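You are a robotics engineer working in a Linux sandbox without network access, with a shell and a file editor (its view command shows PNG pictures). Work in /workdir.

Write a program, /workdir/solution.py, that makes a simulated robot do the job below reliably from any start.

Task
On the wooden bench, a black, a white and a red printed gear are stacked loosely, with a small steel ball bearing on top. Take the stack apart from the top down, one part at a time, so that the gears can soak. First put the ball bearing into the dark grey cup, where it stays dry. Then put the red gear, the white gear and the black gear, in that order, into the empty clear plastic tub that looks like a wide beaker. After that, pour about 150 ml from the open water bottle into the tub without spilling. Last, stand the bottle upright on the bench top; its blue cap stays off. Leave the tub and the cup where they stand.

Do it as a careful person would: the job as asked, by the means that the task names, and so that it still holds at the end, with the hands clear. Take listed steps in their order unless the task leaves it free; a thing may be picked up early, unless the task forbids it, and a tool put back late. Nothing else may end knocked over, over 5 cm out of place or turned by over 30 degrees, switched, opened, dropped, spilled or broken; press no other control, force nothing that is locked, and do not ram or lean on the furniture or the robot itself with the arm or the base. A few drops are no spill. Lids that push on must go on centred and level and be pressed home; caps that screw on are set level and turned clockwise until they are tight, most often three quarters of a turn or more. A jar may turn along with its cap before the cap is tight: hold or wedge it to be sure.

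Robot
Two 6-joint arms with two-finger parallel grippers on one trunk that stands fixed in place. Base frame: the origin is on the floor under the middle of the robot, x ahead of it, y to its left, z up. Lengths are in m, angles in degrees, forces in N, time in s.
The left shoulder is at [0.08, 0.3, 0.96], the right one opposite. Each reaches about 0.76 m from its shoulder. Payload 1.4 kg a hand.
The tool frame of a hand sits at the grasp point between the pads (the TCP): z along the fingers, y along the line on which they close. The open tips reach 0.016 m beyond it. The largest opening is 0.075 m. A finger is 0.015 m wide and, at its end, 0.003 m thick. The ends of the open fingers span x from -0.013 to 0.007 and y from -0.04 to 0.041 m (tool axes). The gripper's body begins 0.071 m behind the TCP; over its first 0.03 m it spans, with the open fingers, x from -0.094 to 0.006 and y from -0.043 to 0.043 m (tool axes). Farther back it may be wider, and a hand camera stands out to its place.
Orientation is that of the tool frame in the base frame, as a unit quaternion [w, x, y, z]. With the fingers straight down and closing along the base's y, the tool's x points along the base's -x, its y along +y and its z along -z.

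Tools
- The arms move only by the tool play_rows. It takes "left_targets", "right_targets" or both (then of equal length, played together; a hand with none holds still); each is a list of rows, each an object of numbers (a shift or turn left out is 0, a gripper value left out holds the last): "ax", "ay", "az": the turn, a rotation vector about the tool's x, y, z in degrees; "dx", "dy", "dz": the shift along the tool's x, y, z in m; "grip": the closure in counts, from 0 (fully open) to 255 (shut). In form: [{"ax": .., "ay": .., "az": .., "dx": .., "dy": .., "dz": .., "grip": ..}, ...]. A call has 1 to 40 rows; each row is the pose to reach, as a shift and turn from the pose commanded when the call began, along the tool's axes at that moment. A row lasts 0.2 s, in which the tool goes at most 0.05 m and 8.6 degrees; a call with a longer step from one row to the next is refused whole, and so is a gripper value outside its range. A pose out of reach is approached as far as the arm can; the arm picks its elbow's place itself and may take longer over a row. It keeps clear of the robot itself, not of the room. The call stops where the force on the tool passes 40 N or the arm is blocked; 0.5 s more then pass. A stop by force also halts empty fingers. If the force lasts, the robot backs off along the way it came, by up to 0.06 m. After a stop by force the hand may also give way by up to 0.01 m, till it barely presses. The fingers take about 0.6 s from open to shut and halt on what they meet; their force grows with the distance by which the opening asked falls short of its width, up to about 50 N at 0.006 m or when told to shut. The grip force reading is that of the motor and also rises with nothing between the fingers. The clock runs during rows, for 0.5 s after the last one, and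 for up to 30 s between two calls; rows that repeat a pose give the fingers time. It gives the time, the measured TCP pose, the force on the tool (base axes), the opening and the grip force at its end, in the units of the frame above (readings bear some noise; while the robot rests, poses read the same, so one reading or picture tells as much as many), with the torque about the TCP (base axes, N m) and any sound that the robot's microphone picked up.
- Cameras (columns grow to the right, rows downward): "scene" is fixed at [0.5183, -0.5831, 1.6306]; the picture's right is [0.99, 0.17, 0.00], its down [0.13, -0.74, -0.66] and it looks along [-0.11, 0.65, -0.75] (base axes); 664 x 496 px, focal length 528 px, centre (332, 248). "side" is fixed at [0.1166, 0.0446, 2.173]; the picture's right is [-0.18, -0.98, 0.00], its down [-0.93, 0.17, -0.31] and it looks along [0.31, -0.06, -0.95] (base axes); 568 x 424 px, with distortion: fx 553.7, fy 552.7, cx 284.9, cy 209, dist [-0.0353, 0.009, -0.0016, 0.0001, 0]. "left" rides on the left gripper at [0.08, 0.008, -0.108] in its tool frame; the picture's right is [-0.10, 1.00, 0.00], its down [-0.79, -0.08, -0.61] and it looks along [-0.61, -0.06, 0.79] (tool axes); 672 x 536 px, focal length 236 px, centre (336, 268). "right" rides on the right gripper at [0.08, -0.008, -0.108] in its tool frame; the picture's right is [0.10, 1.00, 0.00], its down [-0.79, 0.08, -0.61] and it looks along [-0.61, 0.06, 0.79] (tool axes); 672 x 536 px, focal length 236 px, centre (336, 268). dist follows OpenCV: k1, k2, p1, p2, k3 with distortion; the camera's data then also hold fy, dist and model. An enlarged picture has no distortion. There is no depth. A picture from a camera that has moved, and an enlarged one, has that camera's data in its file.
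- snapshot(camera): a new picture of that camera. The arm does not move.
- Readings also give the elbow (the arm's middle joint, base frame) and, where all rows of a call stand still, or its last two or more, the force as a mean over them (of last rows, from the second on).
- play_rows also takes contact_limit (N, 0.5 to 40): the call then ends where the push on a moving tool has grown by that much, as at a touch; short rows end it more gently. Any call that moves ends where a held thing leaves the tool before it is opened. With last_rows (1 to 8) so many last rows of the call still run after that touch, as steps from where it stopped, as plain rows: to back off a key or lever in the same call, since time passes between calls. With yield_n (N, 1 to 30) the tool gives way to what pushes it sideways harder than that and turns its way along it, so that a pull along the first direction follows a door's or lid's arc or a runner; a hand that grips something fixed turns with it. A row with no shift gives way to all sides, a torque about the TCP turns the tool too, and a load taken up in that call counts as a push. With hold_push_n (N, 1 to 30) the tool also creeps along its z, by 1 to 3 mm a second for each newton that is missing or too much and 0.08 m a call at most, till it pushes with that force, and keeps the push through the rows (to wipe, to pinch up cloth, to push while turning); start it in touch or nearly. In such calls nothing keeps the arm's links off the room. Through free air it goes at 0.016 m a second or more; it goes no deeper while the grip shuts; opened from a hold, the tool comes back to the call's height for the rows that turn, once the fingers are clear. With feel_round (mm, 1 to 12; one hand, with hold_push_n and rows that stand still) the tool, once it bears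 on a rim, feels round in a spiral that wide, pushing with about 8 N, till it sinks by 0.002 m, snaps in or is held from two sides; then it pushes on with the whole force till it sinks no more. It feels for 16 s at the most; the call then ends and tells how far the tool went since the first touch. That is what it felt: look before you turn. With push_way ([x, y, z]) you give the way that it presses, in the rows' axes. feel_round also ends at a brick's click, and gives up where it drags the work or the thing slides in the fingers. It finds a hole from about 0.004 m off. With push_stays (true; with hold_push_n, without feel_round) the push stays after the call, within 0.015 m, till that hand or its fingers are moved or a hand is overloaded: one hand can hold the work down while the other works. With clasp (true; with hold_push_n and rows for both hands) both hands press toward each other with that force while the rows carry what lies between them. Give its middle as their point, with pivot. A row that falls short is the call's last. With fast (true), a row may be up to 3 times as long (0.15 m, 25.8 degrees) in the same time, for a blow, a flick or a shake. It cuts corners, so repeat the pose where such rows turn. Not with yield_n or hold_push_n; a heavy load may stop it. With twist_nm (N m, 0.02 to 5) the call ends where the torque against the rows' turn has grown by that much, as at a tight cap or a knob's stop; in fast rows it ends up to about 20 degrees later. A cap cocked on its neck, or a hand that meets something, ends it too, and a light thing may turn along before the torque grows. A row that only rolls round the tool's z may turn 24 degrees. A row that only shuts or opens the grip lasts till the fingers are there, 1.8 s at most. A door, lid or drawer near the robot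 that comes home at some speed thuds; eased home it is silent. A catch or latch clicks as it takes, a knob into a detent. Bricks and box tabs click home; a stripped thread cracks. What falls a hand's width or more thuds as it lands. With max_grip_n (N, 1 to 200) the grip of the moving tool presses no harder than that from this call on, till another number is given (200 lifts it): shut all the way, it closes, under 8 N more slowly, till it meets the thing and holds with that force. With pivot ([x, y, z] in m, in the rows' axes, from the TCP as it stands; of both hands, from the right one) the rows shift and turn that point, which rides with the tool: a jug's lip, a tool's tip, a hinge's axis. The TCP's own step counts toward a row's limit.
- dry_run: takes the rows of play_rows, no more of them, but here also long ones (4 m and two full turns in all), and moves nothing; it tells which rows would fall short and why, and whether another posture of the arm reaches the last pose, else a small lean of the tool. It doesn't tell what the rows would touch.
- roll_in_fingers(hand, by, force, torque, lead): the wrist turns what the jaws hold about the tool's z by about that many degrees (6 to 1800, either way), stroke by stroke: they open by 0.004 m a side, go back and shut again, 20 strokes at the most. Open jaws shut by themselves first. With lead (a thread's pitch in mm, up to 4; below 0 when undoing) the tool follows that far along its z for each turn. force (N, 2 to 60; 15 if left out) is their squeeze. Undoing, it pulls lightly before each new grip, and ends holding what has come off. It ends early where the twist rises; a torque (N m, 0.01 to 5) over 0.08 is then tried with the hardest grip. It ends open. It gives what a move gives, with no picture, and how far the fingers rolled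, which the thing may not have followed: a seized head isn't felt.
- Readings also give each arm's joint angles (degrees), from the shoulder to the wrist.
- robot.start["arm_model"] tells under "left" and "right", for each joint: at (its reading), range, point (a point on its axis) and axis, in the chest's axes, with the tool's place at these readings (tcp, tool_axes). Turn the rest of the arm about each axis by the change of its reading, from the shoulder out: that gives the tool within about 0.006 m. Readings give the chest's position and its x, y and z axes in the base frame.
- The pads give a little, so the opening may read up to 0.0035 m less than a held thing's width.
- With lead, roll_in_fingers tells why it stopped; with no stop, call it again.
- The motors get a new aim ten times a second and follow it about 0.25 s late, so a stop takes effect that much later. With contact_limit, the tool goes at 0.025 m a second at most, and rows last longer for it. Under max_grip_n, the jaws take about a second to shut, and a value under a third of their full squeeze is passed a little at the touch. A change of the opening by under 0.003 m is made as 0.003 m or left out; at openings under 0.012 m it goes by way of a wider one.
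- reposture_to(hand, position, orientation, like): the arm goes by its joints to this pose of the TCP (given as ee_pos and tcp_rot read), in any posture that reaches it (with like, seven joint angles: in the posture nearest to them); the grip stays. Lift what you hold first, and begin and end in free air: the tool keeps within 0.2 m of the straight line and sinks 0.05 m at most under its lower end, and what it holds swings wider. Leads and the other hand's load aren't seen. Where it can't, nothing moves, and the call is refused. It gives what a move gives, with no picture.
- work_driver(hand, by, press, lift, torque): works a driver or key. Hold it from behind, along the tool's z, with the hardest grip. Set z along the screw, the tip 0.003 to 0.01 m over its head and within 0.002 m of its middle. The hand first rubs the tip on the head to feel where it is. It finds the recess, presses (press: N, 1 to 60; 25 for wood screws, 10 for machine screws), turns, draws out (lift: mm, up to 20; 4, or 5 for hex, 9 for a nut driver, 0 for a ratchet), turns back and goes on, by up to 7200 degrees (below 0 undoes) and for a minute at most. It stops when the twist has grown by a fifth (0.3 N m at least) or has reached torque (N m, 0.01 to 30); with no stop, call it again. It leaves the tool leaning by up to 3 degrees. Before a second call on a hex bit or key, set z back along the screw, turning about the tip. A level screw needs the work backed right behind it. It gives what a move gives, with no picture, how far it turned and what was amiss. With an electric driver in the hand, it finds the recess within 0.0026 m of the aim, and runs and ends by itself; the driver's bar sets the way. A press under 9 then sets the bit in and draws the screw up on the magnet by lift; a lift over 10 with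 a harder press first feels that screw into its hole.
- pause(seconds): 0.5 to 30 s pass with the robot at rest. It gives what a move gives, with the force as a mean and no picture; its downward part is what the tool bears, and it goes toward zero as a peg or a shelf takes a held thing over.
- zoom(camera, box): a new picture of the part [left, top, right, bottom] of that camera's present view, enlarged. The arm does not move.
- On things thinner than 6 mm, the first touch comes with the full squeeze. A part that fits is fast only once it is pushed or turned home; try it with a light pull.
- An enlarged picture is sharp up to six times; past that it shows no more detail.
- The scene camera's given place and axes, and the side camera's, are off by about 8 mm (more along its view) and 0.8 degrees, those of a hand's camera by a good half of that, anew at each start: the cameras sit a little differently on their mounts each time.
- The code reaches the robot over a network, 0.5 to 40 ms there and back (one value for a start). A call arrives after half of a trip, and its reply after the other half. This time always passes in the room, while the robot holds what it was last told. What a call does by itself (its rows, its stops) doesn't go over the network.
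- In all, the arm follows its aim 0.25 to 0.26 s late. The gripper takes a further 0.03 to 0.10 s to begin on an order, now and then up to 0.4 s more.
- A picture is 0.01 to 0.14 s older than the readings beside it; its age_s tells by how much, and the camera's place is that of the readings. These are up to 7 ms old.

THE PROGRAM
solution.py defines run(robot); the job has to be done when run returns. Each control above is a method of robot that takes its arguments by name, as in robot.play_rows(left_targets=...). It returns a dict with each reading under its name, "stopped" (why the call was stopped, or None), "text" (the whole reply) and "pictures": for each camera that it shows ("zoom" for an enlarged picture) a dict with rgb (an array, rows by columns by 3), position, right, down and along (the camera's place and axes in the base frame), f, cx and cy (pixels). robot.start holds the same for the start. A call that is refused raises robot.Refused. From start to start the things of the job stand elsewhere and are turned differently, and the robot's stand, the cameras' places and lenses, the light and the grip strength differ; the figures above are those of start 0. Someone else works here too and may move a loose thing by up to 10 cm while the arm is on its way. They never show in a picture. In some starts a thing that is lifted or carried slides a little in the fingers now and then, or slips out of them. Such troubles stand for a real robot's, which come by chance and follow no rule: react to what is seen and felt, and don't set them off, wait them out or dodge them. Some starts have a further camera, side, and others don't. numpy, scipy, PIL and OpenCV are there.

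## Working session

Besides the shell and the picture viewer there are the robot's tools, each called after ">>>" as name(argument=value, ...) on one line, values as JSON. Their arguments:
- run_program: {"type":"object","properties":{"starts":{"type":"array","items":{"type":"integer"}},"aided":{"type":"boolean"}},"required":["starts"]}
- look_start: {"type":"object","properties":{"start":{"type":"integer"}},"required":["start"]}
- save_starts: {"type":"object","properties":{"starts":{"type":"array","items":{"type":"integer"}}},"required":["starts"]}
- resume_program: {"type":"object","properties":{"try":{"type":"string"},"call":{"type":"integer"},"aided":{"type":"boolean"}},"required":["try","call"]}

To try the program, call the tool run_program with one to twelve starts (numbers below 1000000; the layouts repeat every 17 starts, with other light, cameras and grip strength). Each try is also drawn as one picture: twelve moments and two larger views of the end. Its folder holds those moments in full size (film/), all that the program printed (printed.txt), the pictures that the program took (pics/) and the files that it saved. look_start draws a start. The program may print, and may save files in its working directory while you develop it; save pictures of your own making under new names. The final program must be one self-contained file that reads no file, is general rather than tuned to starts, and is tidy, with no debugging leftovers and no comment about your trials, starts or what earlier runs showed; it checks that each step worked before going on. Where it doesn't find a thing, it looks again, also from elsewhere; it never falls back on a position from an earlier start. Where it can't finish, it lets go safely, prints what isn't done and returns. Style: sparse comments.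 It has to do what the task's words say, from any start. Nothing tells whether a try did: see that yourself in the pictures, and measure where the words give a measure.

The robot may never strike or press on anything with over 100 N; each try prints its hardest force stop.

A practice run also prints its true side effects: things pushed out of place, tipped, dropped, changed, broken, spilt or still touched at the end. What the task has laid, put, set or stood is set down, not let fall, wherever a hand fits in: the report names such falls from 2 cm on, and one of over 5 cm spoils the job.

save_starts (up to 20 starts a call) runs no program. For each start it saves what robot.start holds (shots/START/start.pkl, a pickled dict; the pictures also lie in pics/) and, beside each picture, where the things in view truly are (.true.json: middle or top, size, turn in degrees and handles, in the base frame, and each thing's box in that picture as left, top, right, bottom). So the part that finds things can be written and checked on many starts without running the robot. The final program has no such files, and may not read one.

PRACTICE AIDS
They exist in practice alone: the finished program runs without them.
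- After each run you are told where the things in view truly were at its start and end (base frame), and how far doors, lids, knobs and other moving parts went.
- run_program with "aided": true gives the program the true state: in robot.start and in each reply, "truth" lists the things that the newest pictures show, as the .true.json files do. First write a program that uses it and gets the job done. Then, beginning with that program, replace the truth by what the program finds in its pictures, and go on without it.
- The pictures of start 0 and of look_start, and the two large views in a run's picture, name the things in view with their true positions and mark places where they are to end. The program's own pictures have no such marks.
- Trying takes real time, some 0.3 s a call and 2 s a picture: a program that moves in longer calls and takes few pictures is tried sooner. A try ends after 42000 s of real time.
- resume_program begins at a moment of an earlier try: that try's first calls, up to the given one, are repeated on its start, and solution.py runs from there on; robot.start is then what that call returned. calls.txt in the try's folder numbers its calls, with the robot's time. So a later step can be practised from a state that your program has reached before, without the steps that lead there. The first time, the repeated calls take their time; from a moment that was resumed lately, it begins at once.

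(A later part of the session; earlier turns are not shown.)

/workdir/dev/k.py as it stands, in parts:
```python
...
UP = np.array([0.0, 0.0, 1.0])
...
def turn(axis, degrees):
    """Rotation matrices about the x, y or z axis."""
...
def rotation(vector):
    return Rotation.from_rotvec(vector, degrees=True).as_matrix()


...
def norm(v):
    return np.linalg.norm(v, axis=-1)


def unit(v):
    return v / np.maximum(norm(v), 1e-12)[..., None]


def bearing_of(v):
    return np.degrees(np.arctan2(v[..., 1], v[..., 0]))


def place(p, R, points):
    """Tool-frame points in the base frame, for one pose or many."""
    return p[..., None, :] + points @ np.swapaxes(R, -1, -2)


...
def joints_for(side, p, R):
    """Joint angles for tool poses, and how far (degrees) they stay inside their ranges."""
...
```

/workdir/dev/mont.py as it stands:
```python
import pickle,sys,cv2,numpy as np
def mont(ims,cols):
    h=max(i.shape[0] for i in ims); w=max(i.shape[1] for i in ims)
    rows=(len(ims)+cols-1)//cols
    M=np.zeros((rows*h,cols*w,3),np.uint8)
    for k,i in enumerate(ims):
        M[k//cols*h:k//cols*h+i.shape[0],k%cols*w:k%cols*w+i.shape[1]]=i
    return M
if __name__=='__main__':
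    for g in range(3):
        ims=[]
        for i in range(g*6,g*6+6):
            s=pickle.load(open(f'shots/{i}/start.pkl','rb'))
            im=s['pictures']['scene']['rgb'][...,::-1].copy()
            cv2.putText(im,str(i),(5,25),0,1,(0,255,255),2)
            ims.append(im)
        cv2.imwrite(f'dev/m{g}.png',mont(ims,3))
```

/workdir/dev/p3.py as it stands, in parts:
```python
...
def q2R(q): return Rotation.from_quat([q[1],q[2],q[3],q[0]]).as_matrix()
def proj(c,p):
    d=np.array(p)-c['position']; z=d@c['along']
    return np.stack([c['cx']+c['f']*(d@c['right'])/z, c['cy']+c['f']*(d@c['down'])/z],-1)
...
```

View /workdir/dev/a.png

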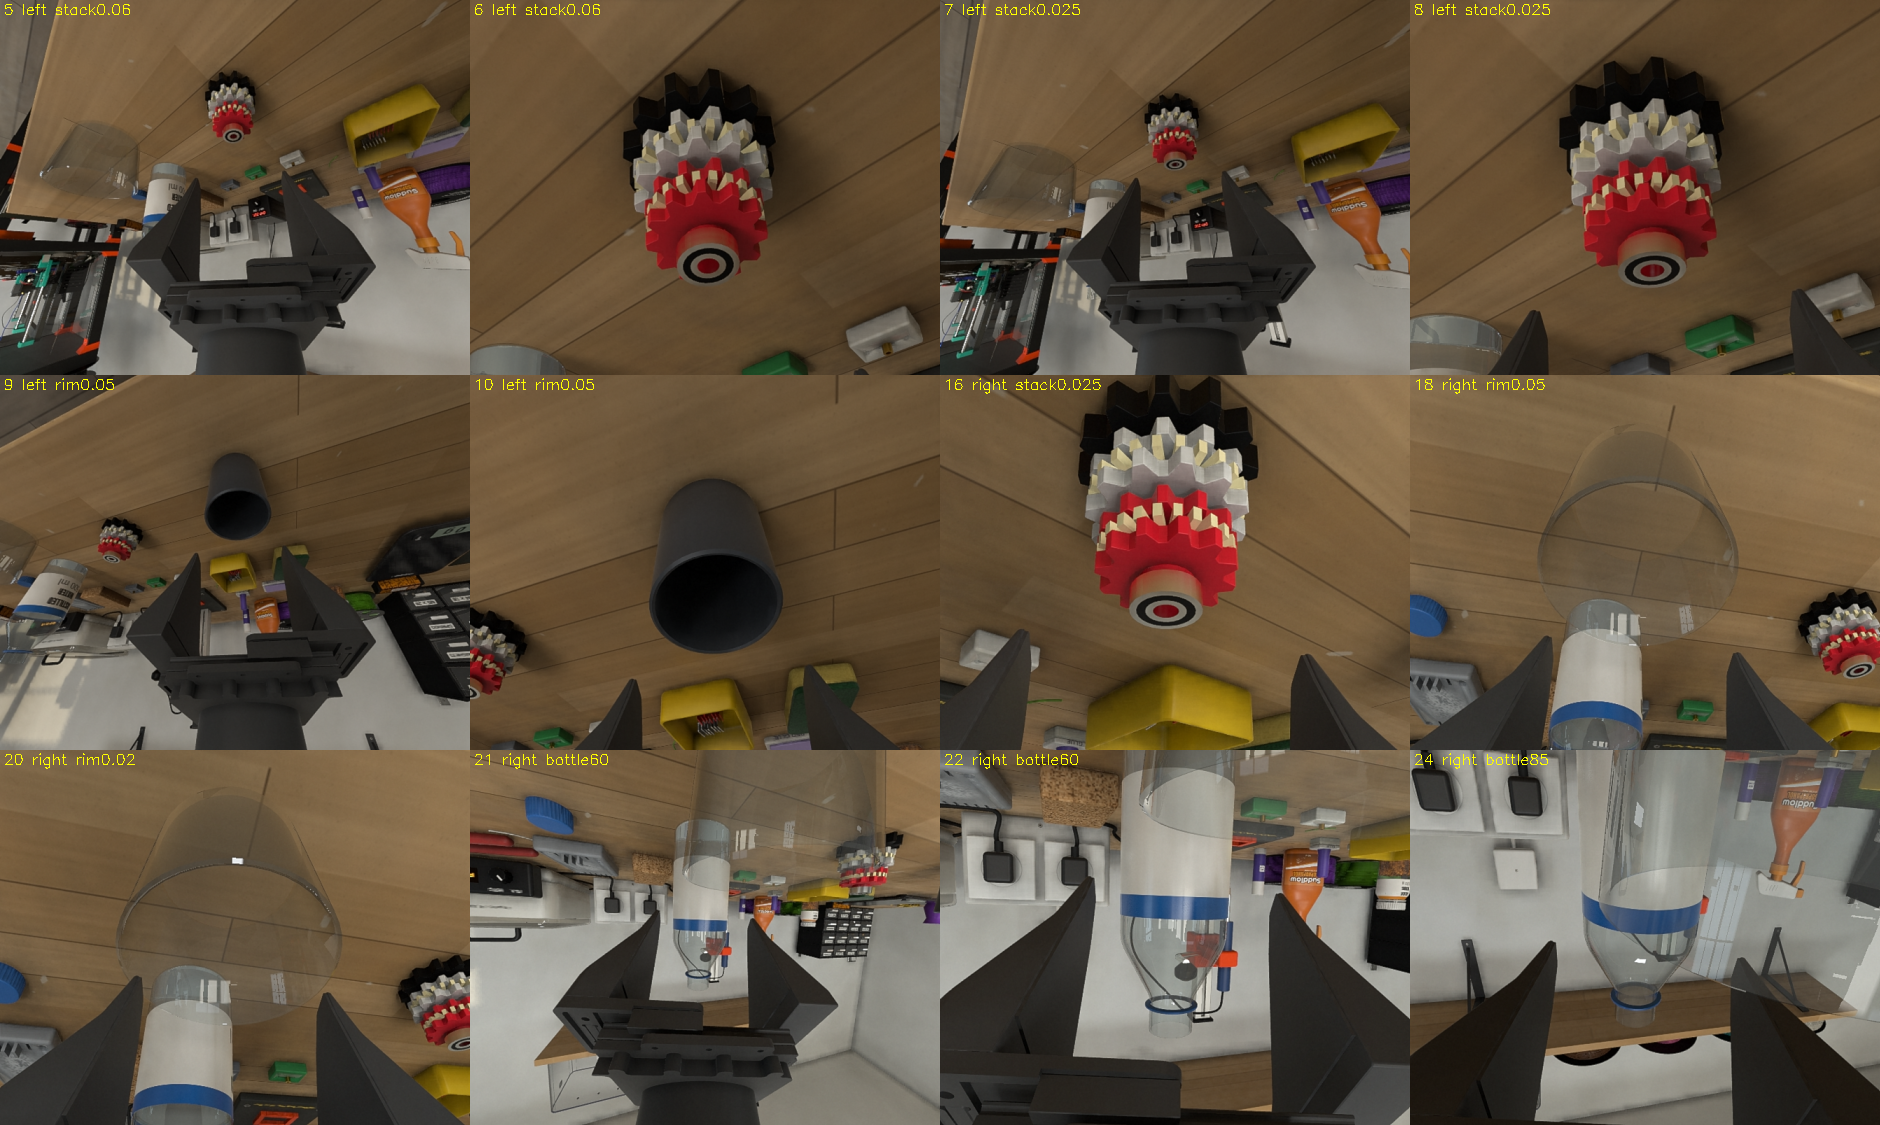

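```bash
cd /workdir; cat > dev/pnp.py <<'E'
import sys,glob,pickle
exec(open('/workdir/dev/k.py').read()); exec(open('/workdir/dev/p3.py').read())
PROF={'ball bearing':[(.011,0),(.011,.007)],'red printed gear':[(.022,0),(.022,.02)],'white printed gear':[(.026,0),(.026,.02)],'black printed gear':[(.03,0),(.03,.014)],
'grey bead cup':[(.031,0),(.0355,.075)],'clear soak tub':[(.042,0),(.0495,.075)],'lid':[(.017,0),(.017,.016)],'distilled water bottle':[(.03,0),(.033,.005),(.033,.13),(.014,.188)]}
a=np.radians(np.arange(0,360,5))
def pts(t):
    if 'foot_top_z' not in t: return None
    c=np.array(t['centre']);z0=t['foot_top_z'][0]
    if t['name'] in PROF: return np.concatenate([np.c_[c[0]+r*np.cos(a),c[1]+r*np.sin(a),z0+z+0*a] for r,z in PROF[t['name']]])
def moved(c,x):
    M=rotation(x[3:]); return dict(c,position=c['position']+x[:3]/1000,**{k:M@c[k] for k in('right','down','along')})
def solve(es,verbose=False):
    obs=[]
    for e in es:
        H,W=e['pic']['rgb'].shape[:2]
        for t in e['truth'] or []:
            P=pts(t)
            if P is None or 'box' not in t: continue
            b=np.array(t['box'],float); okk=np.array([b[0]>1,b[1]>1,b[2]<W-2,b[3]<H-2])
            if okk.all(): obs.append((e['pic'],P,b,t['name']))
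    def res(x):
        r=[]
        for c,P,b,n in obs:
            uv=proj(moved(c,x),P); r.append((np.r_[uv.min(0),uv.max(0)]-b)*236/c['f']*(1 if c['f']<300 else 2))
        return np.concatenate(r+[x*0.01])
    s=least_squares(res,np.zeros(6),loss='soft_l1',f_scale=.5)
    if verbose:
        for o,r in zip(obs,s.fun[:-6].reshape(-1,4)): print('    ',o[3],r.round(1))
    return s.x,len(obs),np.abs(s.fun).mean()
if __name__=='__main__':
    d=glob.glob(f'/workdir/runs/{int(sys.argv[1]):03d}_*')[0]
    L,M=pickle.load(open(d+'/log.pkl','rb'))
    for i,e in enumerate(L):
        if e['cam']=='scene' or e['pic']['f']>300: continue
        x,n,r=solve(L[i:i+1],len(sys.argv)>2); h=e['cam']
        p=np.array(e['read'][h+'_ee_pos']);R=q2R(e['read'][h+'_tcp_rot']); c=e['pic']
        dt=c['position']+x[:3]/1000+rotation(x[3:])@(p-c['position'])-p
        print(i,h,e['tag'].ljust(10),n,'res %.2f'%r,'cam',x[:3].round(1),'rot',x[3:].round(1),'rot tool',(R.T@x[3:]).round(1),'tcp',(dt*1000).round(1),'tcp tool',(R.T@dt*1000).round(1))
E
python3 dev/pnp.py 5; python3 dev/pnp.py 5 v | head -8; python3 - <<'E'
import pickle
exec(open('/workdir/dev/k.py').read()); exec(open('/workdir/dev/p3.py').read())
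L,M=pickle.load(open('/workdir/runs/005_start2/log.pkl','rb'))
print(L[6]['truth'][:1])
prev={}
for h,p,R,r in M[:45]:
    qc=joints_for(h,p,R)[0]; qr=joints_for(h,np.array(r[h+'_ee_pos']),q2R(r[h+'_tcp_rot']))[0]
    a,b=prev.get(h,(qc,qr)); prev[h]=qc,qr
    print(h[0],'dcmd',(qc-a).round(1),'dread',(qr-b).round(1),'lag',(qr-qc).round(1),r[h+'_ft_force'])
E
```

```text
5 left stack0.06  0 res 0.00 cam [0. 0. 0.] rot [0. 0. 0.] rot tool [0. 0. 0.] tcp [0. 0. 0.] tcp tool [0. 0. 0.]
7 left stack0.025 0 res 0.00 cam [0. 0. 0.] rot [0. 0. 0.] rot tool [0. 0. 0.] tcp [0. 0. 0.] tcp tool [0. 0. 0.]
9 left rim0.05    0 res 0.00 cam [0. 0. 0.] rot [0. 0. 0.] rot tool [0. 0. 0.] tcp [0. 0. 0.] tcp tool [0. 0. 0.]
11 left rim0.02    0 res 0.00 cam [0. 0. 0.] rot [0. 0. 0.] rot tool [0. 0. 0.] tcp [0. 0. 0.] tcp tool [0. 0. 0.]
13 right stack0.06  0 res 0.00 cam [0. 0. 0.] rot [0. 0. 0.] rot tool [0. 0. 0.] tcp [0. 0. 0.] tcp tool [-0.  0.  0.]
15 right stack0.025 0 res 0.00 cam [0. 0. 0.] rot [0. 0. 0.] rot tool [0. 0. 0.] tcp [ 0. -0.  0.] tcp tool [ 0. -0. -0.]
17 right rim0.05    0 res 0.00 cam [0. 0. 0.] rot [0. 0. 0.] rot tool [0. 0. 0.] tcp [0. 0. 0.] tcp tool [0. 0. 0.]
19 right rim0.02    0 res 0.00 cam [0. 0. 0.] rot [0. 0. 0.] rot tool [0. 0. 0.] tcp [0. 0. 0.] tcp tool [0. 0. 0.]
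21 right bottle60   0 res 0.00 cam [0. 0. 0.] rot [0. 0. 0.] rot tool [0. 0. 0.] tcp [0. 0. 0.] tcp tool [0. 0. 0.]
23 right bottle85   0 res 0.00 cam [0. 0. 0.] rot [0. 0. 0.] rot tool [0. 0. 0.] tcp [0. 0. 0.] tcp tool [0. 0. 0.]
5 left stack0.06  0 res 0.00 cam [0. 0. 0.] rot [0. 0. 0.] rot tool [0. 0. 0.] tcp [0. 0. 0.] tcp tool [0. 0. 0.]
7 left stack0.025 0 res 0.00 cam [0. 0. 0.] rot [0. 0. 0.] rot tool [0. 0. 0.] tcp [0. 0. 0.] tcp tool [0. 0. 0.]
9 left rim0.05    0 res 0.00 cam [0. 0. 0.] rot [0. 0. 0.] rot tool [0. 0. 0.] tcp [0. 0. 0.] tcp tool [0. 0. 0.]
11 left rim0.02    0 res 0.00 cam [0. 0. 0.] rot [0. 0. 0.] rot tool [0. 0. 0.] tcp [0. 0. 0.] tcp tool [0. 0. 0.]
13 right stack0.06  0 res 0.00 cam [0. 0. 0.] rot [0. 0. 0.] rot tool [0. 0. 0.] tcp [0. 0. 0.] tcp tool [-0.  0.  0.]
15 right stack0.025 0 res 0.00 cam [0. 0. 0.] rot [0. 0. 0.] rot tool [0. 0. 0.] tcp [ 0. -0.  0.] tcp tool [ 0. -0. -0.]
17 right rim0.05    0 res 0.00 cam [0. 0. 0.] rot [0. 0. 0.] rot tool [0. 0. 0.] tcp [0. 0. 0.] tcp tool [0. 0. 0.]
19 right rim0.02    0 res 0.00 cam [0. 0. 0.] rot [0. 0. 0.] rot tool [0. 0. 0.] tcp [0. 0. 0.] tcp tool [0. 0. 0.]
[{'name': 'ball bearing', 'centre': [0.54, 0.02, 0.907], 'size': [0.022, 0.022, 0.007], 'yaw': -90.0, 'tilt': 0, 'foot_top_z': [0.904, 0.911]}]
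l dcmd [0. 0. 0. 0. 0. 0.] dread [0. 0. 0. 0. 0. 0.] lag [ 0.   0.8  0.4 -0.2 -0.  -0.1] [-2.3, -0.4, -3.3]
l dcmd [ 20.7 -47.1  27.3  -5.    0.1   0.6] dread [ 20.2 -47.6  26.7  -4.6  -0.3   0.4] lag [-0.4  0.2 -0.2  0.2 -0.4 -0.3] [1.5, 0.3, 2.4]
r dcmd [0. 0. 0. 0. 0. 0.] dread [0. 0. 0. 0. 0. 0.] lag [-0.   0.7  0.4 -0.1  0.  -0. ] [0.0, 0.3, -2.6]
r dcmd [-21.2 -47.2  27.1  -4.9   0.   -0.7] dread [-21.2 -47.6  26.5  -4.7   0.2  -0.8] lag [-0.   0.3 -0.3  0.1  0.1 -0.2] [3.6, 0.3, 3.2]
l dcmd [-51.2  75.6 -82.6   2.1  -0.4  -0.9] dread [-50.7  74.7 -81.9   1.6   0.2  -0.7] lag [ 0.1 -0.7  0.5 -0.3  0.3 -0.1] [-10.3, 6.1, -3.5]
l dcmd [-0.1  0.7 -0.6  0.3 -0.3  0.1] dread [-0.1  0.4 -0.4  0.1 -0.3  0. ] lag [ 0.1 -1.   0.7 -0.5  0.3 -0.2] [-5.5, 3.2, -1.9]
l dcmd [-0.   0.3 -0.2  0.2  0.   0.1] dread [ 0.   1.2 -2.   1.2  0.1 -0.1] lag [ 0.2 -0.  -1.1  0.6  0.4 -0.3] [-1.7, 1.6, 0.2]
l dcmd [ -0.   -5.4  18.2 -13.   -0.1   0.1] dread [ -0.   -4.4  19.1 -13.3  -0.    0.4] lag [ 0.2  1.  -0.2  0.3  0.4 -0. ] [9.8, -4.7, 1.6]
l dcmd [-0.  -1.3 -0.2 -0.1 -0.1 -0.2] dread [-0.  -1.5 -0.  -0.1 -0.1 -0.1] lag [ 0.2  0.9 -0.1  0.3  0.4  0.1] [0.7, -0.7, -1.4]
l dcmd [  0.    5.2 -17.9  12.7   0.    0. ] dread [  0.    3.1 -16.3  11.3   0.    0. ] lag [ 0.2 -1.3  1.5 -1.1  0.4  0.1] [-9.5, 5.9, -4.4]
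l dcmd [ 21.7 -19.1  30.1   0.1   0.4  -0. ] dread [ 21.1 -17.1  28.3   1.4   0.1   0. ] lag [-0.3  0.8 -0.2  0.3  0.1  0.2] [2.8, -0.3, 1.1]
l dcmd [ 0.3 -0.8  0.2 -0.2 -0.1 -0.2] dread [ 0.4 -0.9  0.3 -0.3 -0.1 -0.2] lag [-0.3  0.7 -0.2  0.2  0.1  0.2] [5.2, -1.8, 1.9]
l dcmd [-0.  -1.2  8.8 -7.5  0.  -0. ] dread [ 0.1 -1.2  8.7 -7.6  0.1 -0. ] lag [-0.1  0.7 -0.3  0.2  0.2  0.2] [10.8, -2.0, 3.4]
l dcmd [-0.2  0.  -0.   0.1 -0.1  0. ] dread [-0.  -0.1  0.4 -0.2  0.  -0. ] lag [ 0.1  0.6  0.2 -0.1  0.3  0.2] [5.9, -0.7, 1.5]
l dcmd [-0.2  0.2 -0.4  0.3 -0.1  0. ] dread [-0.2  0.1 -0.8  0.7 -0.2 -0.1] lag [ 0.1  0.4 -0.1  0.4  0.3  0.1] [-3.4, 0.5, -1.9]
l dcmd [ 0.   0.1  0.3 -0.5  0.   0.1] dread [ 0.1 -0.1  0.1 -0.2  0.2  0.2] lag [ 0.1  0.2 -0.3  0.6  0.4  0.2] [5.1, -0.5, 1.5]
l dcmd [-0.1  0.2  0.2 -0.3 -0.1 -0.1] dread [-0.1  0.   0.1 -0.3 -0.2 -0.1] lag [ 0.1  0.  -0.4  0.6  0.3  0.2] [-0.3, 0.3, 0.6]
l dcmd [  0.    1.5 -10.4   8.9   0.    0. ] dread [ 0.   0.8 -9.5  8.   0.1 -0.1] lag [ 0.1 -0.7  0.5 -0.3  0.3  0.2] [-6.3, 1.2, -3.1]
l dcmd [ 29.9 -56.   54.5  -3.    0.8   1.1] dread [ 29.5 -54.9  53.4  -2.2   0.2   0.8] lag [-0.3  0.4 -0.6  0.5 -0.2 -0.2] [2.0, 0.3, 3.2]
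r dcmd [ 54.7  76.9 -83.5  -2.4   0.4   0.9] dread [ 54.6  75.7 -82.4  -3.    0.6   0.8] lag [-0.1 -0.9  0.9 -0.6  0.3 -0.3] [-8.9, -6.4, -2.9]
r dcmd [ 0.1  1.  -1.   0.6 -0.3  0.3] dread [ 0.2  0.8 -0.4  0.5 -0.   0.3] lag [-0.1 -1.1  1.4 -0.7  0.6 -0.2] [-7.3, -5.1, -2.2]
r dcmd [-0.   0.1 -0.5  0.1 -0.3 -0.1] dread [-0.1  0.4 -0.3  0.  -0.6 -0.1] lag [-0.3 -0.8  1.6 -0.8  0.3 -0.2] [-9.7, -6.6, -3.3]
r dcmd [ 0.1 -0.3 -0.1  0.1  0.3 -0. ] dread [ 0.3 -0.5  0.5 -0.6  0.3  0. ] lag [-0.1 -1.   2.2 -1.4  0.2 -0.1] [5.4, 3.2, 1.3]
r dcmd [-0.1  0.2 -0.7  0.7  0.1 -0. ] dread [-0.1  0.2 -0.5  0.3 -0.2  0. ] lag [-0.  -1.   2.5 -1.7 -0.  -0.1] [1.1, 1.2, 0.4]
r dcmd [-0.1 -0.  -0.2  0.3  0.2 -0. ] dread [-0.1  0.7 -3.2  2.5  0.   0. ] lag [-0.1 -0.3 -0.6  0.4 -0.2 -0.1] [-6.5, -4.7, -2.8]
r dcmd [  0.   -5.2  19.7 -14.2   0.2  -0. ] dread [  0.1  -4.5  20.5 -14.8   0.4   0.1] lag [ 0.   0.5  0.3 -0.2 -0.   0.1] [9.7, 6.5, 2.3]
r dcmd [-0.1 -1.1 -0.2  0.3 -0.2 -0.1] dread [-0.2 -0.7 -0.3  0.4 -0.3 -0. ] lag [-0.   0.9  0.2 -0.  -0.   0.2] [8.8, 6.3, 1.5]
r dcmd [ 0.1 -0.5  0.1 -0.2  0.  -0.1] dread [ 0.1 -0.3 -0.6  0.5  0.  -0.3] lag [ 0.   1.1 -0.6  0.6 -0.   0. ] [4.9, 2.7, 0.7]
r dcmd [-0.  -0.2  0.8 -0.6 -0.   0.2] dread [-0.1 -0.2  0.4 -0.5 -0.1  0.1] lag [-0.   1.2 -0.9  0.7 -0.1 -0.1] [6.1, 4.9, 1.1]
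r dcmd [ 0.  -0.1  0.3 -0.1  0.   0.1] dread [-0.1 -0.2  0.6 -0.4 -0.  -0.1] lag [-0.1  1.1 -0.6  0.5 -0.1 -0.3] [8.7, 6.5, 0.7]
r dcmd [  0.    4.8 -17.   12.2   0.    0. ] dread [  0.1   2.7 -15.9  11.4   0.   -0. ] lag [-0.  -1.   0.5 -0.4 -0.1 -0.3] [-8.4, -5.7, -4.2]
r dcmd [-15.8 -25.3  37.7   2.9   3.5   9.8] dread [-15.6 -24.3  37.7   2.9   3.7   9.8] lag [ 0.1 -0.1  0.5 -0.3  0.1 -0.3] [6.8, 2.4, 4.3]
r dcmd [-0.1  0.1 -0.5  0.3 -0.1  0.3] dread [-0.1  0.1 -0.8  1.   0.1  0.3] lag [ 0.1 -0.   0.2  0.4  0.2 -0.3] [-4.2, -1.9, -1.9]
r dcmd [-0.  -0.1  0.3 -0.7 -0.2  0. ] dread [-0.  -0.2  0.3 -1.  -0.1  0.2] lag [ 0.1 -0.2  0.2  0.   0.3 -0.2] [3.2, 0.9, 1.9]
r dcmd [ 0.   0.1 -0.   0.3 -0.  -0.1] dread [-0.1  0.   0.1  0.1 -0.2 -0. ] lag [ 0.1 -0.2  0.3 -0.2  0.1 -0.1] [3.5, 2.2, 2.0]
r dcmd [ 0.1  0.1 -0.1  0.2  0.1 -0.1] dread [ 0.1  0.1 -0.1  0.4  0.  -0. ] lag [ 0.1 -0.2  0.3 -0.1  0.   0. ] [-2.4, -0.6, -0.7]
r dcmd [-0.   0.  -0.  -0.1  0.1 -0.1] dread [0. 0. 0. 0. 0. 0.] lag [ 0.1 -0.3  0.3  0.  -0.1  0.1] [-2.4, -1.3, -1.4]
r dcmd [-0.  -0.7  7.9 -7.3  0.1 -0.1] dread [-0.  -0.2  7.6 -7.2  0.1  0.1] lag [ 0.1  0.2  0.   0.1 -0.1  0.3] [4.9, 1.4, 2.1]
r dcmd [ 0.  -0.5  0.3 -0.   0.  -0.2] dread [ 0.1 -0.   0.   0.   0.1 -0.4] lag [ 0.1  0.7 -0.2  0.1 -0.   0.1] [4.6, 1.9, 1.0]
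r dcmd [-0.1 -0.5  0.2 -0.1 -0.   0.2] dread [-0.1 -0.3  0.3 -0.2 -0.1  0.1] lag [ 0.1  0.8 -0.2  0.  -0.1 -0.1] [4.1, 1.9, 0.6]
r dcmd [ 0.  -0.1 -0.   0.1  0.   0.2] dread [ 0.   0.  -0.1  0.1  0.2  0.2] lag [ 0.1  0.9 -0.3  0.   0.1 -0. ] [-1.7, -0.5, -2.5]
r dcmd [-0.  -0.2  0.1 -0.  -0.1 -0. ] dread [ 0.  -0.  -0.   0.  -0.1  0. ] lag [ 0.1  1.1 -0.4  0.   0.1  0.1] [3.0, 1.6, -0.3]
r dcmd [ 0.   1.  -9.5  8.5  0.   0. ] dread [ 0.   0.  -8.4  8.2  0.  -0.1] lag [ 0.2  0.1  0.7 -0.3  0.2 -0. ] [-7.0, -2.9, -5.5]
r dcmd [ -4.9 -20.9  54.9 -73.6  -3.5  -9.9] dread [ -4.9 -21.6  54.1 -73.1  -3.9 -10.1] lag [ 0.1 -0.6 -0.1  0.3 -0.3 -0.3] [1.9, 0.3, 2.3]
r dcmd [-0.1  0.7  0.1 -0.3  0.3  0.3] dread [-0.2  0.8  0.3 -0.4  0.2  0.4] lag [ 0.  -0.5  0.   0.2 -0.4 -0.1] [0.0, 0.5, 3.0]
```

```bash
cd /workdir; python3 - <<'E'
import pickle,cv2,numpy as np,sys
sys.path.insert(0,'dev')
from mont import mont
L=pickle.load(open('runs/005_start2/log.pkl','rb'))[0]
ims=[]
for i in (3,18,4):
    ims.append(L[i]['pic']['rgb'][...,::-1])
for i in (3,18,4):
    r=cv2.GaussianBlur(L[i]['pic']['rgb'].astype(np.float32),(0,0),1.2)+8
    c=np.log(r[...,0]/r[...,2]); m=np.median(c); print(m)
    ims.append(cv2.cvtColor(np.clip(128+(c-m)*500+40,0,255).astype(np.uint8),cv2.COLOR_GRAY2BGR))
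cv2.imwrite('dev/a.png',mont(ims,3))
E
```

```text
0.47930005
0.52710074
0.5762705
```

View /workdir/dev/a.png

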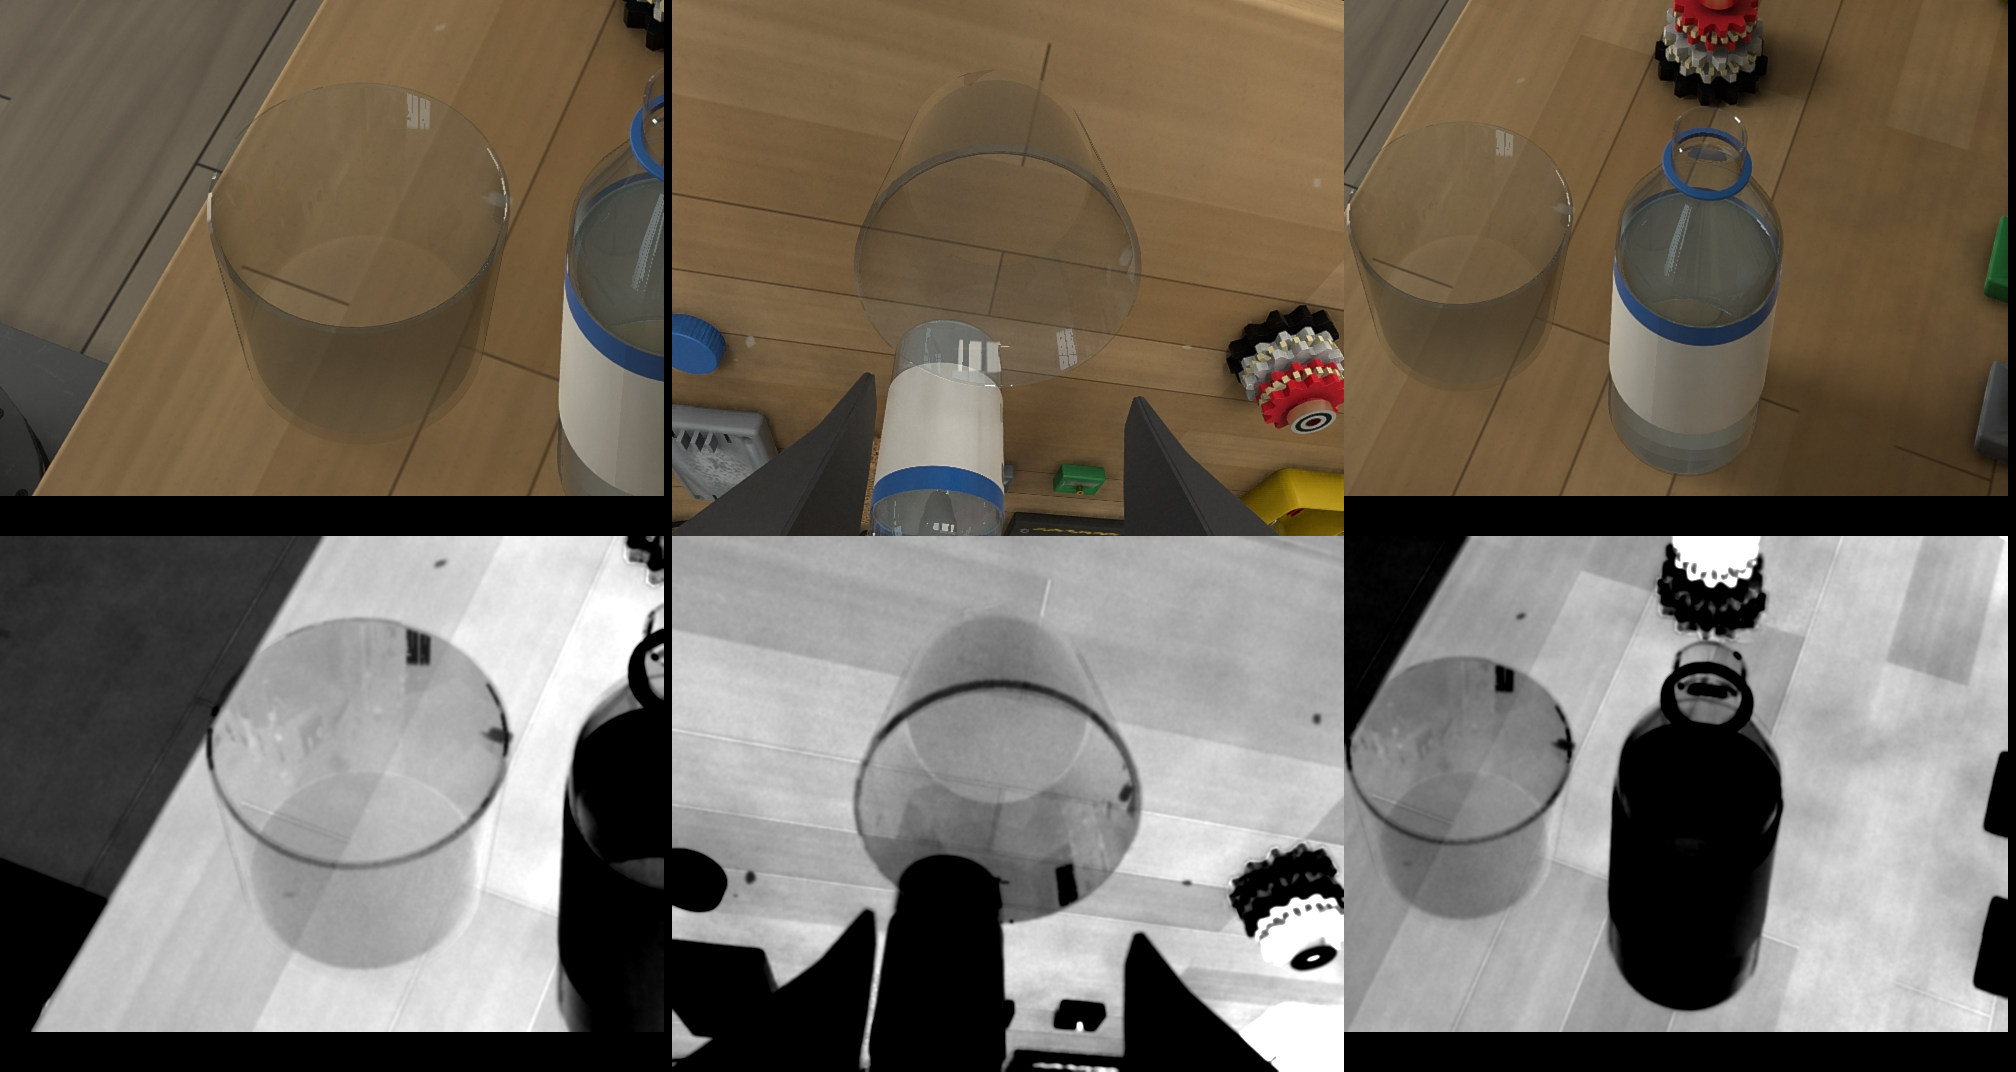

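```bash
cd /workdir; cat > dev/v0.py <<'E'
# ---------------------------------------------------------------- pictures

class View:
    """A picture with its camera."""

    def __init__(self, picture):
        self.rgb = picture["rgb"]
        self.eye = np.array(picture["position"], float)
        self.axes = np.array([picture["right"], picture["down"], picture["along"]], float)
        self.f, self.centre = picture["f"], np.array([picture["cx"], picture["cy"]])
        self.size = np.array(self.rgb.shape[1::-1])
        self.layers = {}

    def pixel(self, points):
        d = (points - self.eye) @ self.axes.T
        return self.centre + self.f * d[..., :2] / np.maximum(d[..., 2:], 1e-3)

    def ray(self, pixels):
        d = (pixels - self.centre) / self.f
        return unit(d @ self.axes[:2] + self.axes[2])

    def layer(self, name, blur):
        key = name, round(max(blur, 0.7), 1)
        if name not in self.layers:
            r, g, b = np.moveaxis(np.log(cv2.GaussianBlur(self.rgb.astype(np.float32), (0, 0), 0.6) + 8), 2, 0)
            self.layers[name] = {"warm": r - b, "red": r - g, "light": g, "pale": b, "dark": -r}[name]
        if key not in self.layers:
            self.layers[key] = cv2.GaussianBlur(self.layers[name], (0, 0), key[1])
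        return self.layers[key]

    def sample(self, image, points):
        uv = (self.pixel(points) - 0.5).astype(np.float32)
        flat = uv.reshape(-1, uv.shape[-2], 2)
        return cv2.remap(image, flat, None, cv2.INTER_LINEAR, borderMode=cv2.BORDER_CONSTANT,
                         borderValue=np.nan).reshape(uv.shape[:-1])


def ring(radius, z, start=0, end=360, n=48):
    """Points and tangents of an arc; angle 0 faces the camera."""
    a = np.radians(start + (end - start) * (np.arange(n) + 0.5) / n)
    return np.c_[radius * np.cos(a), radius * np.sin(a), z + 0 * a], np.c_[-np.sin(a), np.cos(a), 0 * a]


def flanks(eye, low, high, n=12):
    """The two outlines of a cone between (radius, z) low and high, and the angle at which they lie."""
    slope = (high[0] - low[0]) / (high[1] - low[1])
    a = np.arccos(np.clip((low[0] + slope * (eye[2] - low[1])) / eye[0], -1, 1))
    r, z = np.linspace(low, high, 2 * n + 1)[1::2].T
    points = np.concatenate([np.c_[r * np.cos(a), s * r * np.sin(a), z] for s in (1, -1)])
    tangents = np.concatenate([np.tile([slope * np.cos(a), s * slope * np.sin(a), 1], (n, 1)) for s in (1, -1)])
    return (points, tangents), np.degrees(a)


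def edge(eye, curve, layer, step, across=None):
    """A curve across which a layer rises by about step, outwards or along the direction across."""
    points, tangents = curve
    n = unit(np.cross(tangents, points - eye))
    out = points * [1, 1, 0] if across is None else across
    return points, n * np.sign((n * out).sum(-1))[:, None], layer, step


def posed(x, heading):
    """Origins and axes for rows of (x, y, z, lean about x, lean about y)."""
    return x[..., :3], turn(0, x[..., 3]) @ turn(1, x[..., 4]) @ turn(2, heading)


def edge_score(view, shape, x, width):
    """How well the shape's edges lie on the picture's, for each pose in x; about 0.5 for a good fit."""
    mid = x.mean(0)
    to_eye = (view.eye - mid[:3]) @ posed(mid, 0)[1]
    eye = np.array([norm(to_eye[:2]), 0, to_eye[2]])
    p, R = posed(x, bearing_of(view.eye - x[:, :3]) - bearing_of(view.eye - mid[:3]) + bearing_of(to_eye))
    scale = view.f / norm(to_eye)
    width = max(width, 1.0 / scale)
    total, count = 0, 0
    for points, n, layer, step in shape(eye):
        image = view.layer(layer, 0.6 * width * scale)
        rise = view.sample(image, place(p, R, points + width * n)) - view.sample(image, place(p, R, points - width * n))
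        rise = np.nan_to_num(rise / step)
        total, count = total + (rise / (1 + np.abs(rise))).sum(-1), count + len(points)
    return total / count


def refine(score, start, spread, widths=(0.004, 0.002, 0.001, 0.0005), n=160, rounds=5):
    """Cross-entropy search from coarse to fine; score(x, width) rates many rows at once."""
    rng = np.random.default_rng(0)
    mean, cov = np.array(start, float), np.diag(np.square(spread, dtype=float))
    floor = cov.copy()
    for level, width in enumerate(widths):
        for _ in range(rounds):
            x = rng.multivariate_normal(mean, cov, n, method="eigh")
            x[0] = mean
            best = x[np.argsort(-score(x, width))[:n // 8]]
            d = best - mean
            mean, cov = best.mean(0), 0.75 * d.T @ d / len(d) + 0.25 * cov
        cov = 2 * cov + floor * 0.003 / 4 ** level
    return mean, float(score(mean[None], widths[-1])[0])

E
cat > dev/dbg.py <<'E'
import sys,glob,pickle,time,json
sys.path.insert(0,'/workdir/dev')
from mont import mont
def load(n):
    d=glob.glob(f'/workdir/runs/{int(n):03d}_*')[0]; return pickle.load(open(d+'/log.pkl','rb'))
def draw(view,shape,x,im=None,col=(0,255,0)):
    if im is None: im=view.rgb[...,::-1].copy()
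    to=(view.eye-x[:3])@posed(x,0)[1]; eye=np.array([norm(to[:2]),0,to[2]]); p,R=posed(x,bearing_of(to))
    for pts,n,l,s in shape(eye):
        for u,v in view.pixel(place(p,R,pts)): cv2.circle(im,(int((u-.5)*16),int((v-.5)*16)),14,col,-1,cv2.LINE_AA,4)
    return im
def show(ims,cols,f='/workdir/dev/a.png',sc=1):
    M=mont(ims,cols)
    if sc!=1: M=cv2.resize(M,None,fx=sc,fy=sc,interpolation=cv2.INTER_AREA)
    cv2.imwrite(f,M)
E
cat > dev/t1.py <<'E'
for f in('k','p3','v0','dbg'): exec(open(f'/workdir/dev/{f}.py').read())
L,M=load(5)
def tub(eye,rt=.049,rb=.040,zb=.003):
    return [edge(eye,ring(rt,.075,n=72),'warm',.06),edge(eye,ring(rb,zb),'warm',.04)]
def cup(eye,rt=.035,rb=.031,ri=.033):
    fl,a=flanks(eye,(rb,0),(rt,.075))
    return [edge(eye,ring(rt,.075,a,360-a,36),'warm',.4),edge(eye,ring(rb,0,-a,a,24),'warm',.4),edge(eye,fl,'warm',.4),edge(eye,ring(ri,.075,-70,70,24),'light',.5)]
def bearing(eye,r0=.011,r1=.0085,r2=.006):
    return [edge(eye,ring(r1,.007),'light',1),edge(eye,ring(r2,.007,n=32),'dark',1),edge(eye,ring(r0,.007,90,270,24),'warm',.5)]
def bottle(eye,z0=.03,z1=.112,z2=.124,rr=.017,zr=.168):
    fl,a=flanks(eye,(.033,z0),(.033,z2),20)
    return [edge(eye,fl,'warm',.3),edge(eye,ring(.033,z1,-a+8,a-8,24),'warm',.7,-UP),edge(eye,ring(.033,z2,-a+8,a-8,24),'warm',.7,UP),edge(eye,ring(.033,z0,-a+8,a-8,24),'light',.3,UP),edge(eye,ring(rr,zr),'warm',.7)]
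ims=[]
for i,sh,n,p0 in((3,tub,'clear soak tub',[.04,.003]),(18,tub,'clear soak tub',[.04,.003]),(20,tub,'clear soak tub',[.04,.003]),(2,cup,'grey bead cup',[.031,.033]),(10,cup,'grey bead cup',[.031,.033]),(1,bearing,'ball bearing',[.0085,.006]),(8,bearing,'ball bearing',[.0085,.006]),(16,bearing,'ball bearing',[.0085,.006]),(4,bottle,'distilled water bottle',[.03,.112,.124,.017,.168]),(22,bottle,'distilled water bottle',[.03,.112,.124,.017,.168])):
    v=View(L[i]['pic']); t=L[i]['T'][n]; x0=np.r_[t['centre'][:2],t['foot_top_z'][0],0,0]; sc=L[i]['cam']=='scene'
    t0=time.time()
    x,s=refine(lambda x,w:edge_score(v,sh,x,w),x0,[.01,.01,.01]+([.5,.5] if sc else [3,3]),widths=(.008,.004,.002,.001,.0005,.00025),n=400)
    dt=time.time()-t0
    fix=[] if sh is bottle else [sh.__defaults__[0]]
    y,s2=refine(lambda X,w:np.array([edge_score(v,lambda e:sh(e,*fix,*r[5:]),r[None,:5],w)[0] for r in X]),np.r_[x,p0],[.001]*3+[.3,.3]+[.001 if sh is not bottle else .003]*len(p0),widths=(.002,.001,.0005,.00025),n=120)
    print(i,sh.__name__,'%.2f %.2f %.2fs'%(s,s2,dt),((y-np.r_[x0,p0*0 if 0 else np.zeros(len(p0))])*np.r_[[1000]*3,1,1,[1000]*len(p0)]).round(1))
    ims.append(draw(v,lambda e:sh(e,*fix,*y[5:]),y[:5]))
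show(ims,4,sc=.7)
E
python3 dev/t1.py
```

```text
3 tub 0.38 0.45 0.17s [11.7 -3.6 -0.4 -0.1 -1.1 38.7  3. ]
18 tub 0.40 0.46 0.16s [-8.  -8.1  4.  -2.3 -0.6 38.4  3.4]
20 tub 0.39 0.44 0.17s [-8.  -7.6  3.8 -2.8 -1.  38.2  2.1]
2 cup 0.37 0.37 0.18s [13.  -7.9 -4.6 -0.9 -0.8 31.3 32.8]
10 cup 0.43 0.46 0.19s [ 9.7  1.9  5.9 -0.9 -2.  32.6 31.7]
1 bearing 0.08 0.11 0.24s [  34.3 -105.6   34.1   -0.2    3.4    7.3    1.3]
8 bearing 0.14 0.15 0.46s [ -8.1   4.7 -15.6 -10.1   8.7   7.5   4.8]
16 bearing 0.12 0.14 0.46s [-10.1 -22.7  33.2 -36.4  -3.9  10.7   0.2]
4 bottle 0.25 0.39 0.25s [ 10.9  -6.5  -7.9  -1.6  -1.4  38.  111.2 122.2  17.1 178. ]
22 bottle 0.14 0.17 0.27s [ 31.2  -6.1 -13.8  -3.4   2.   35.4 113.2 127.7  19.2 164.5]
```

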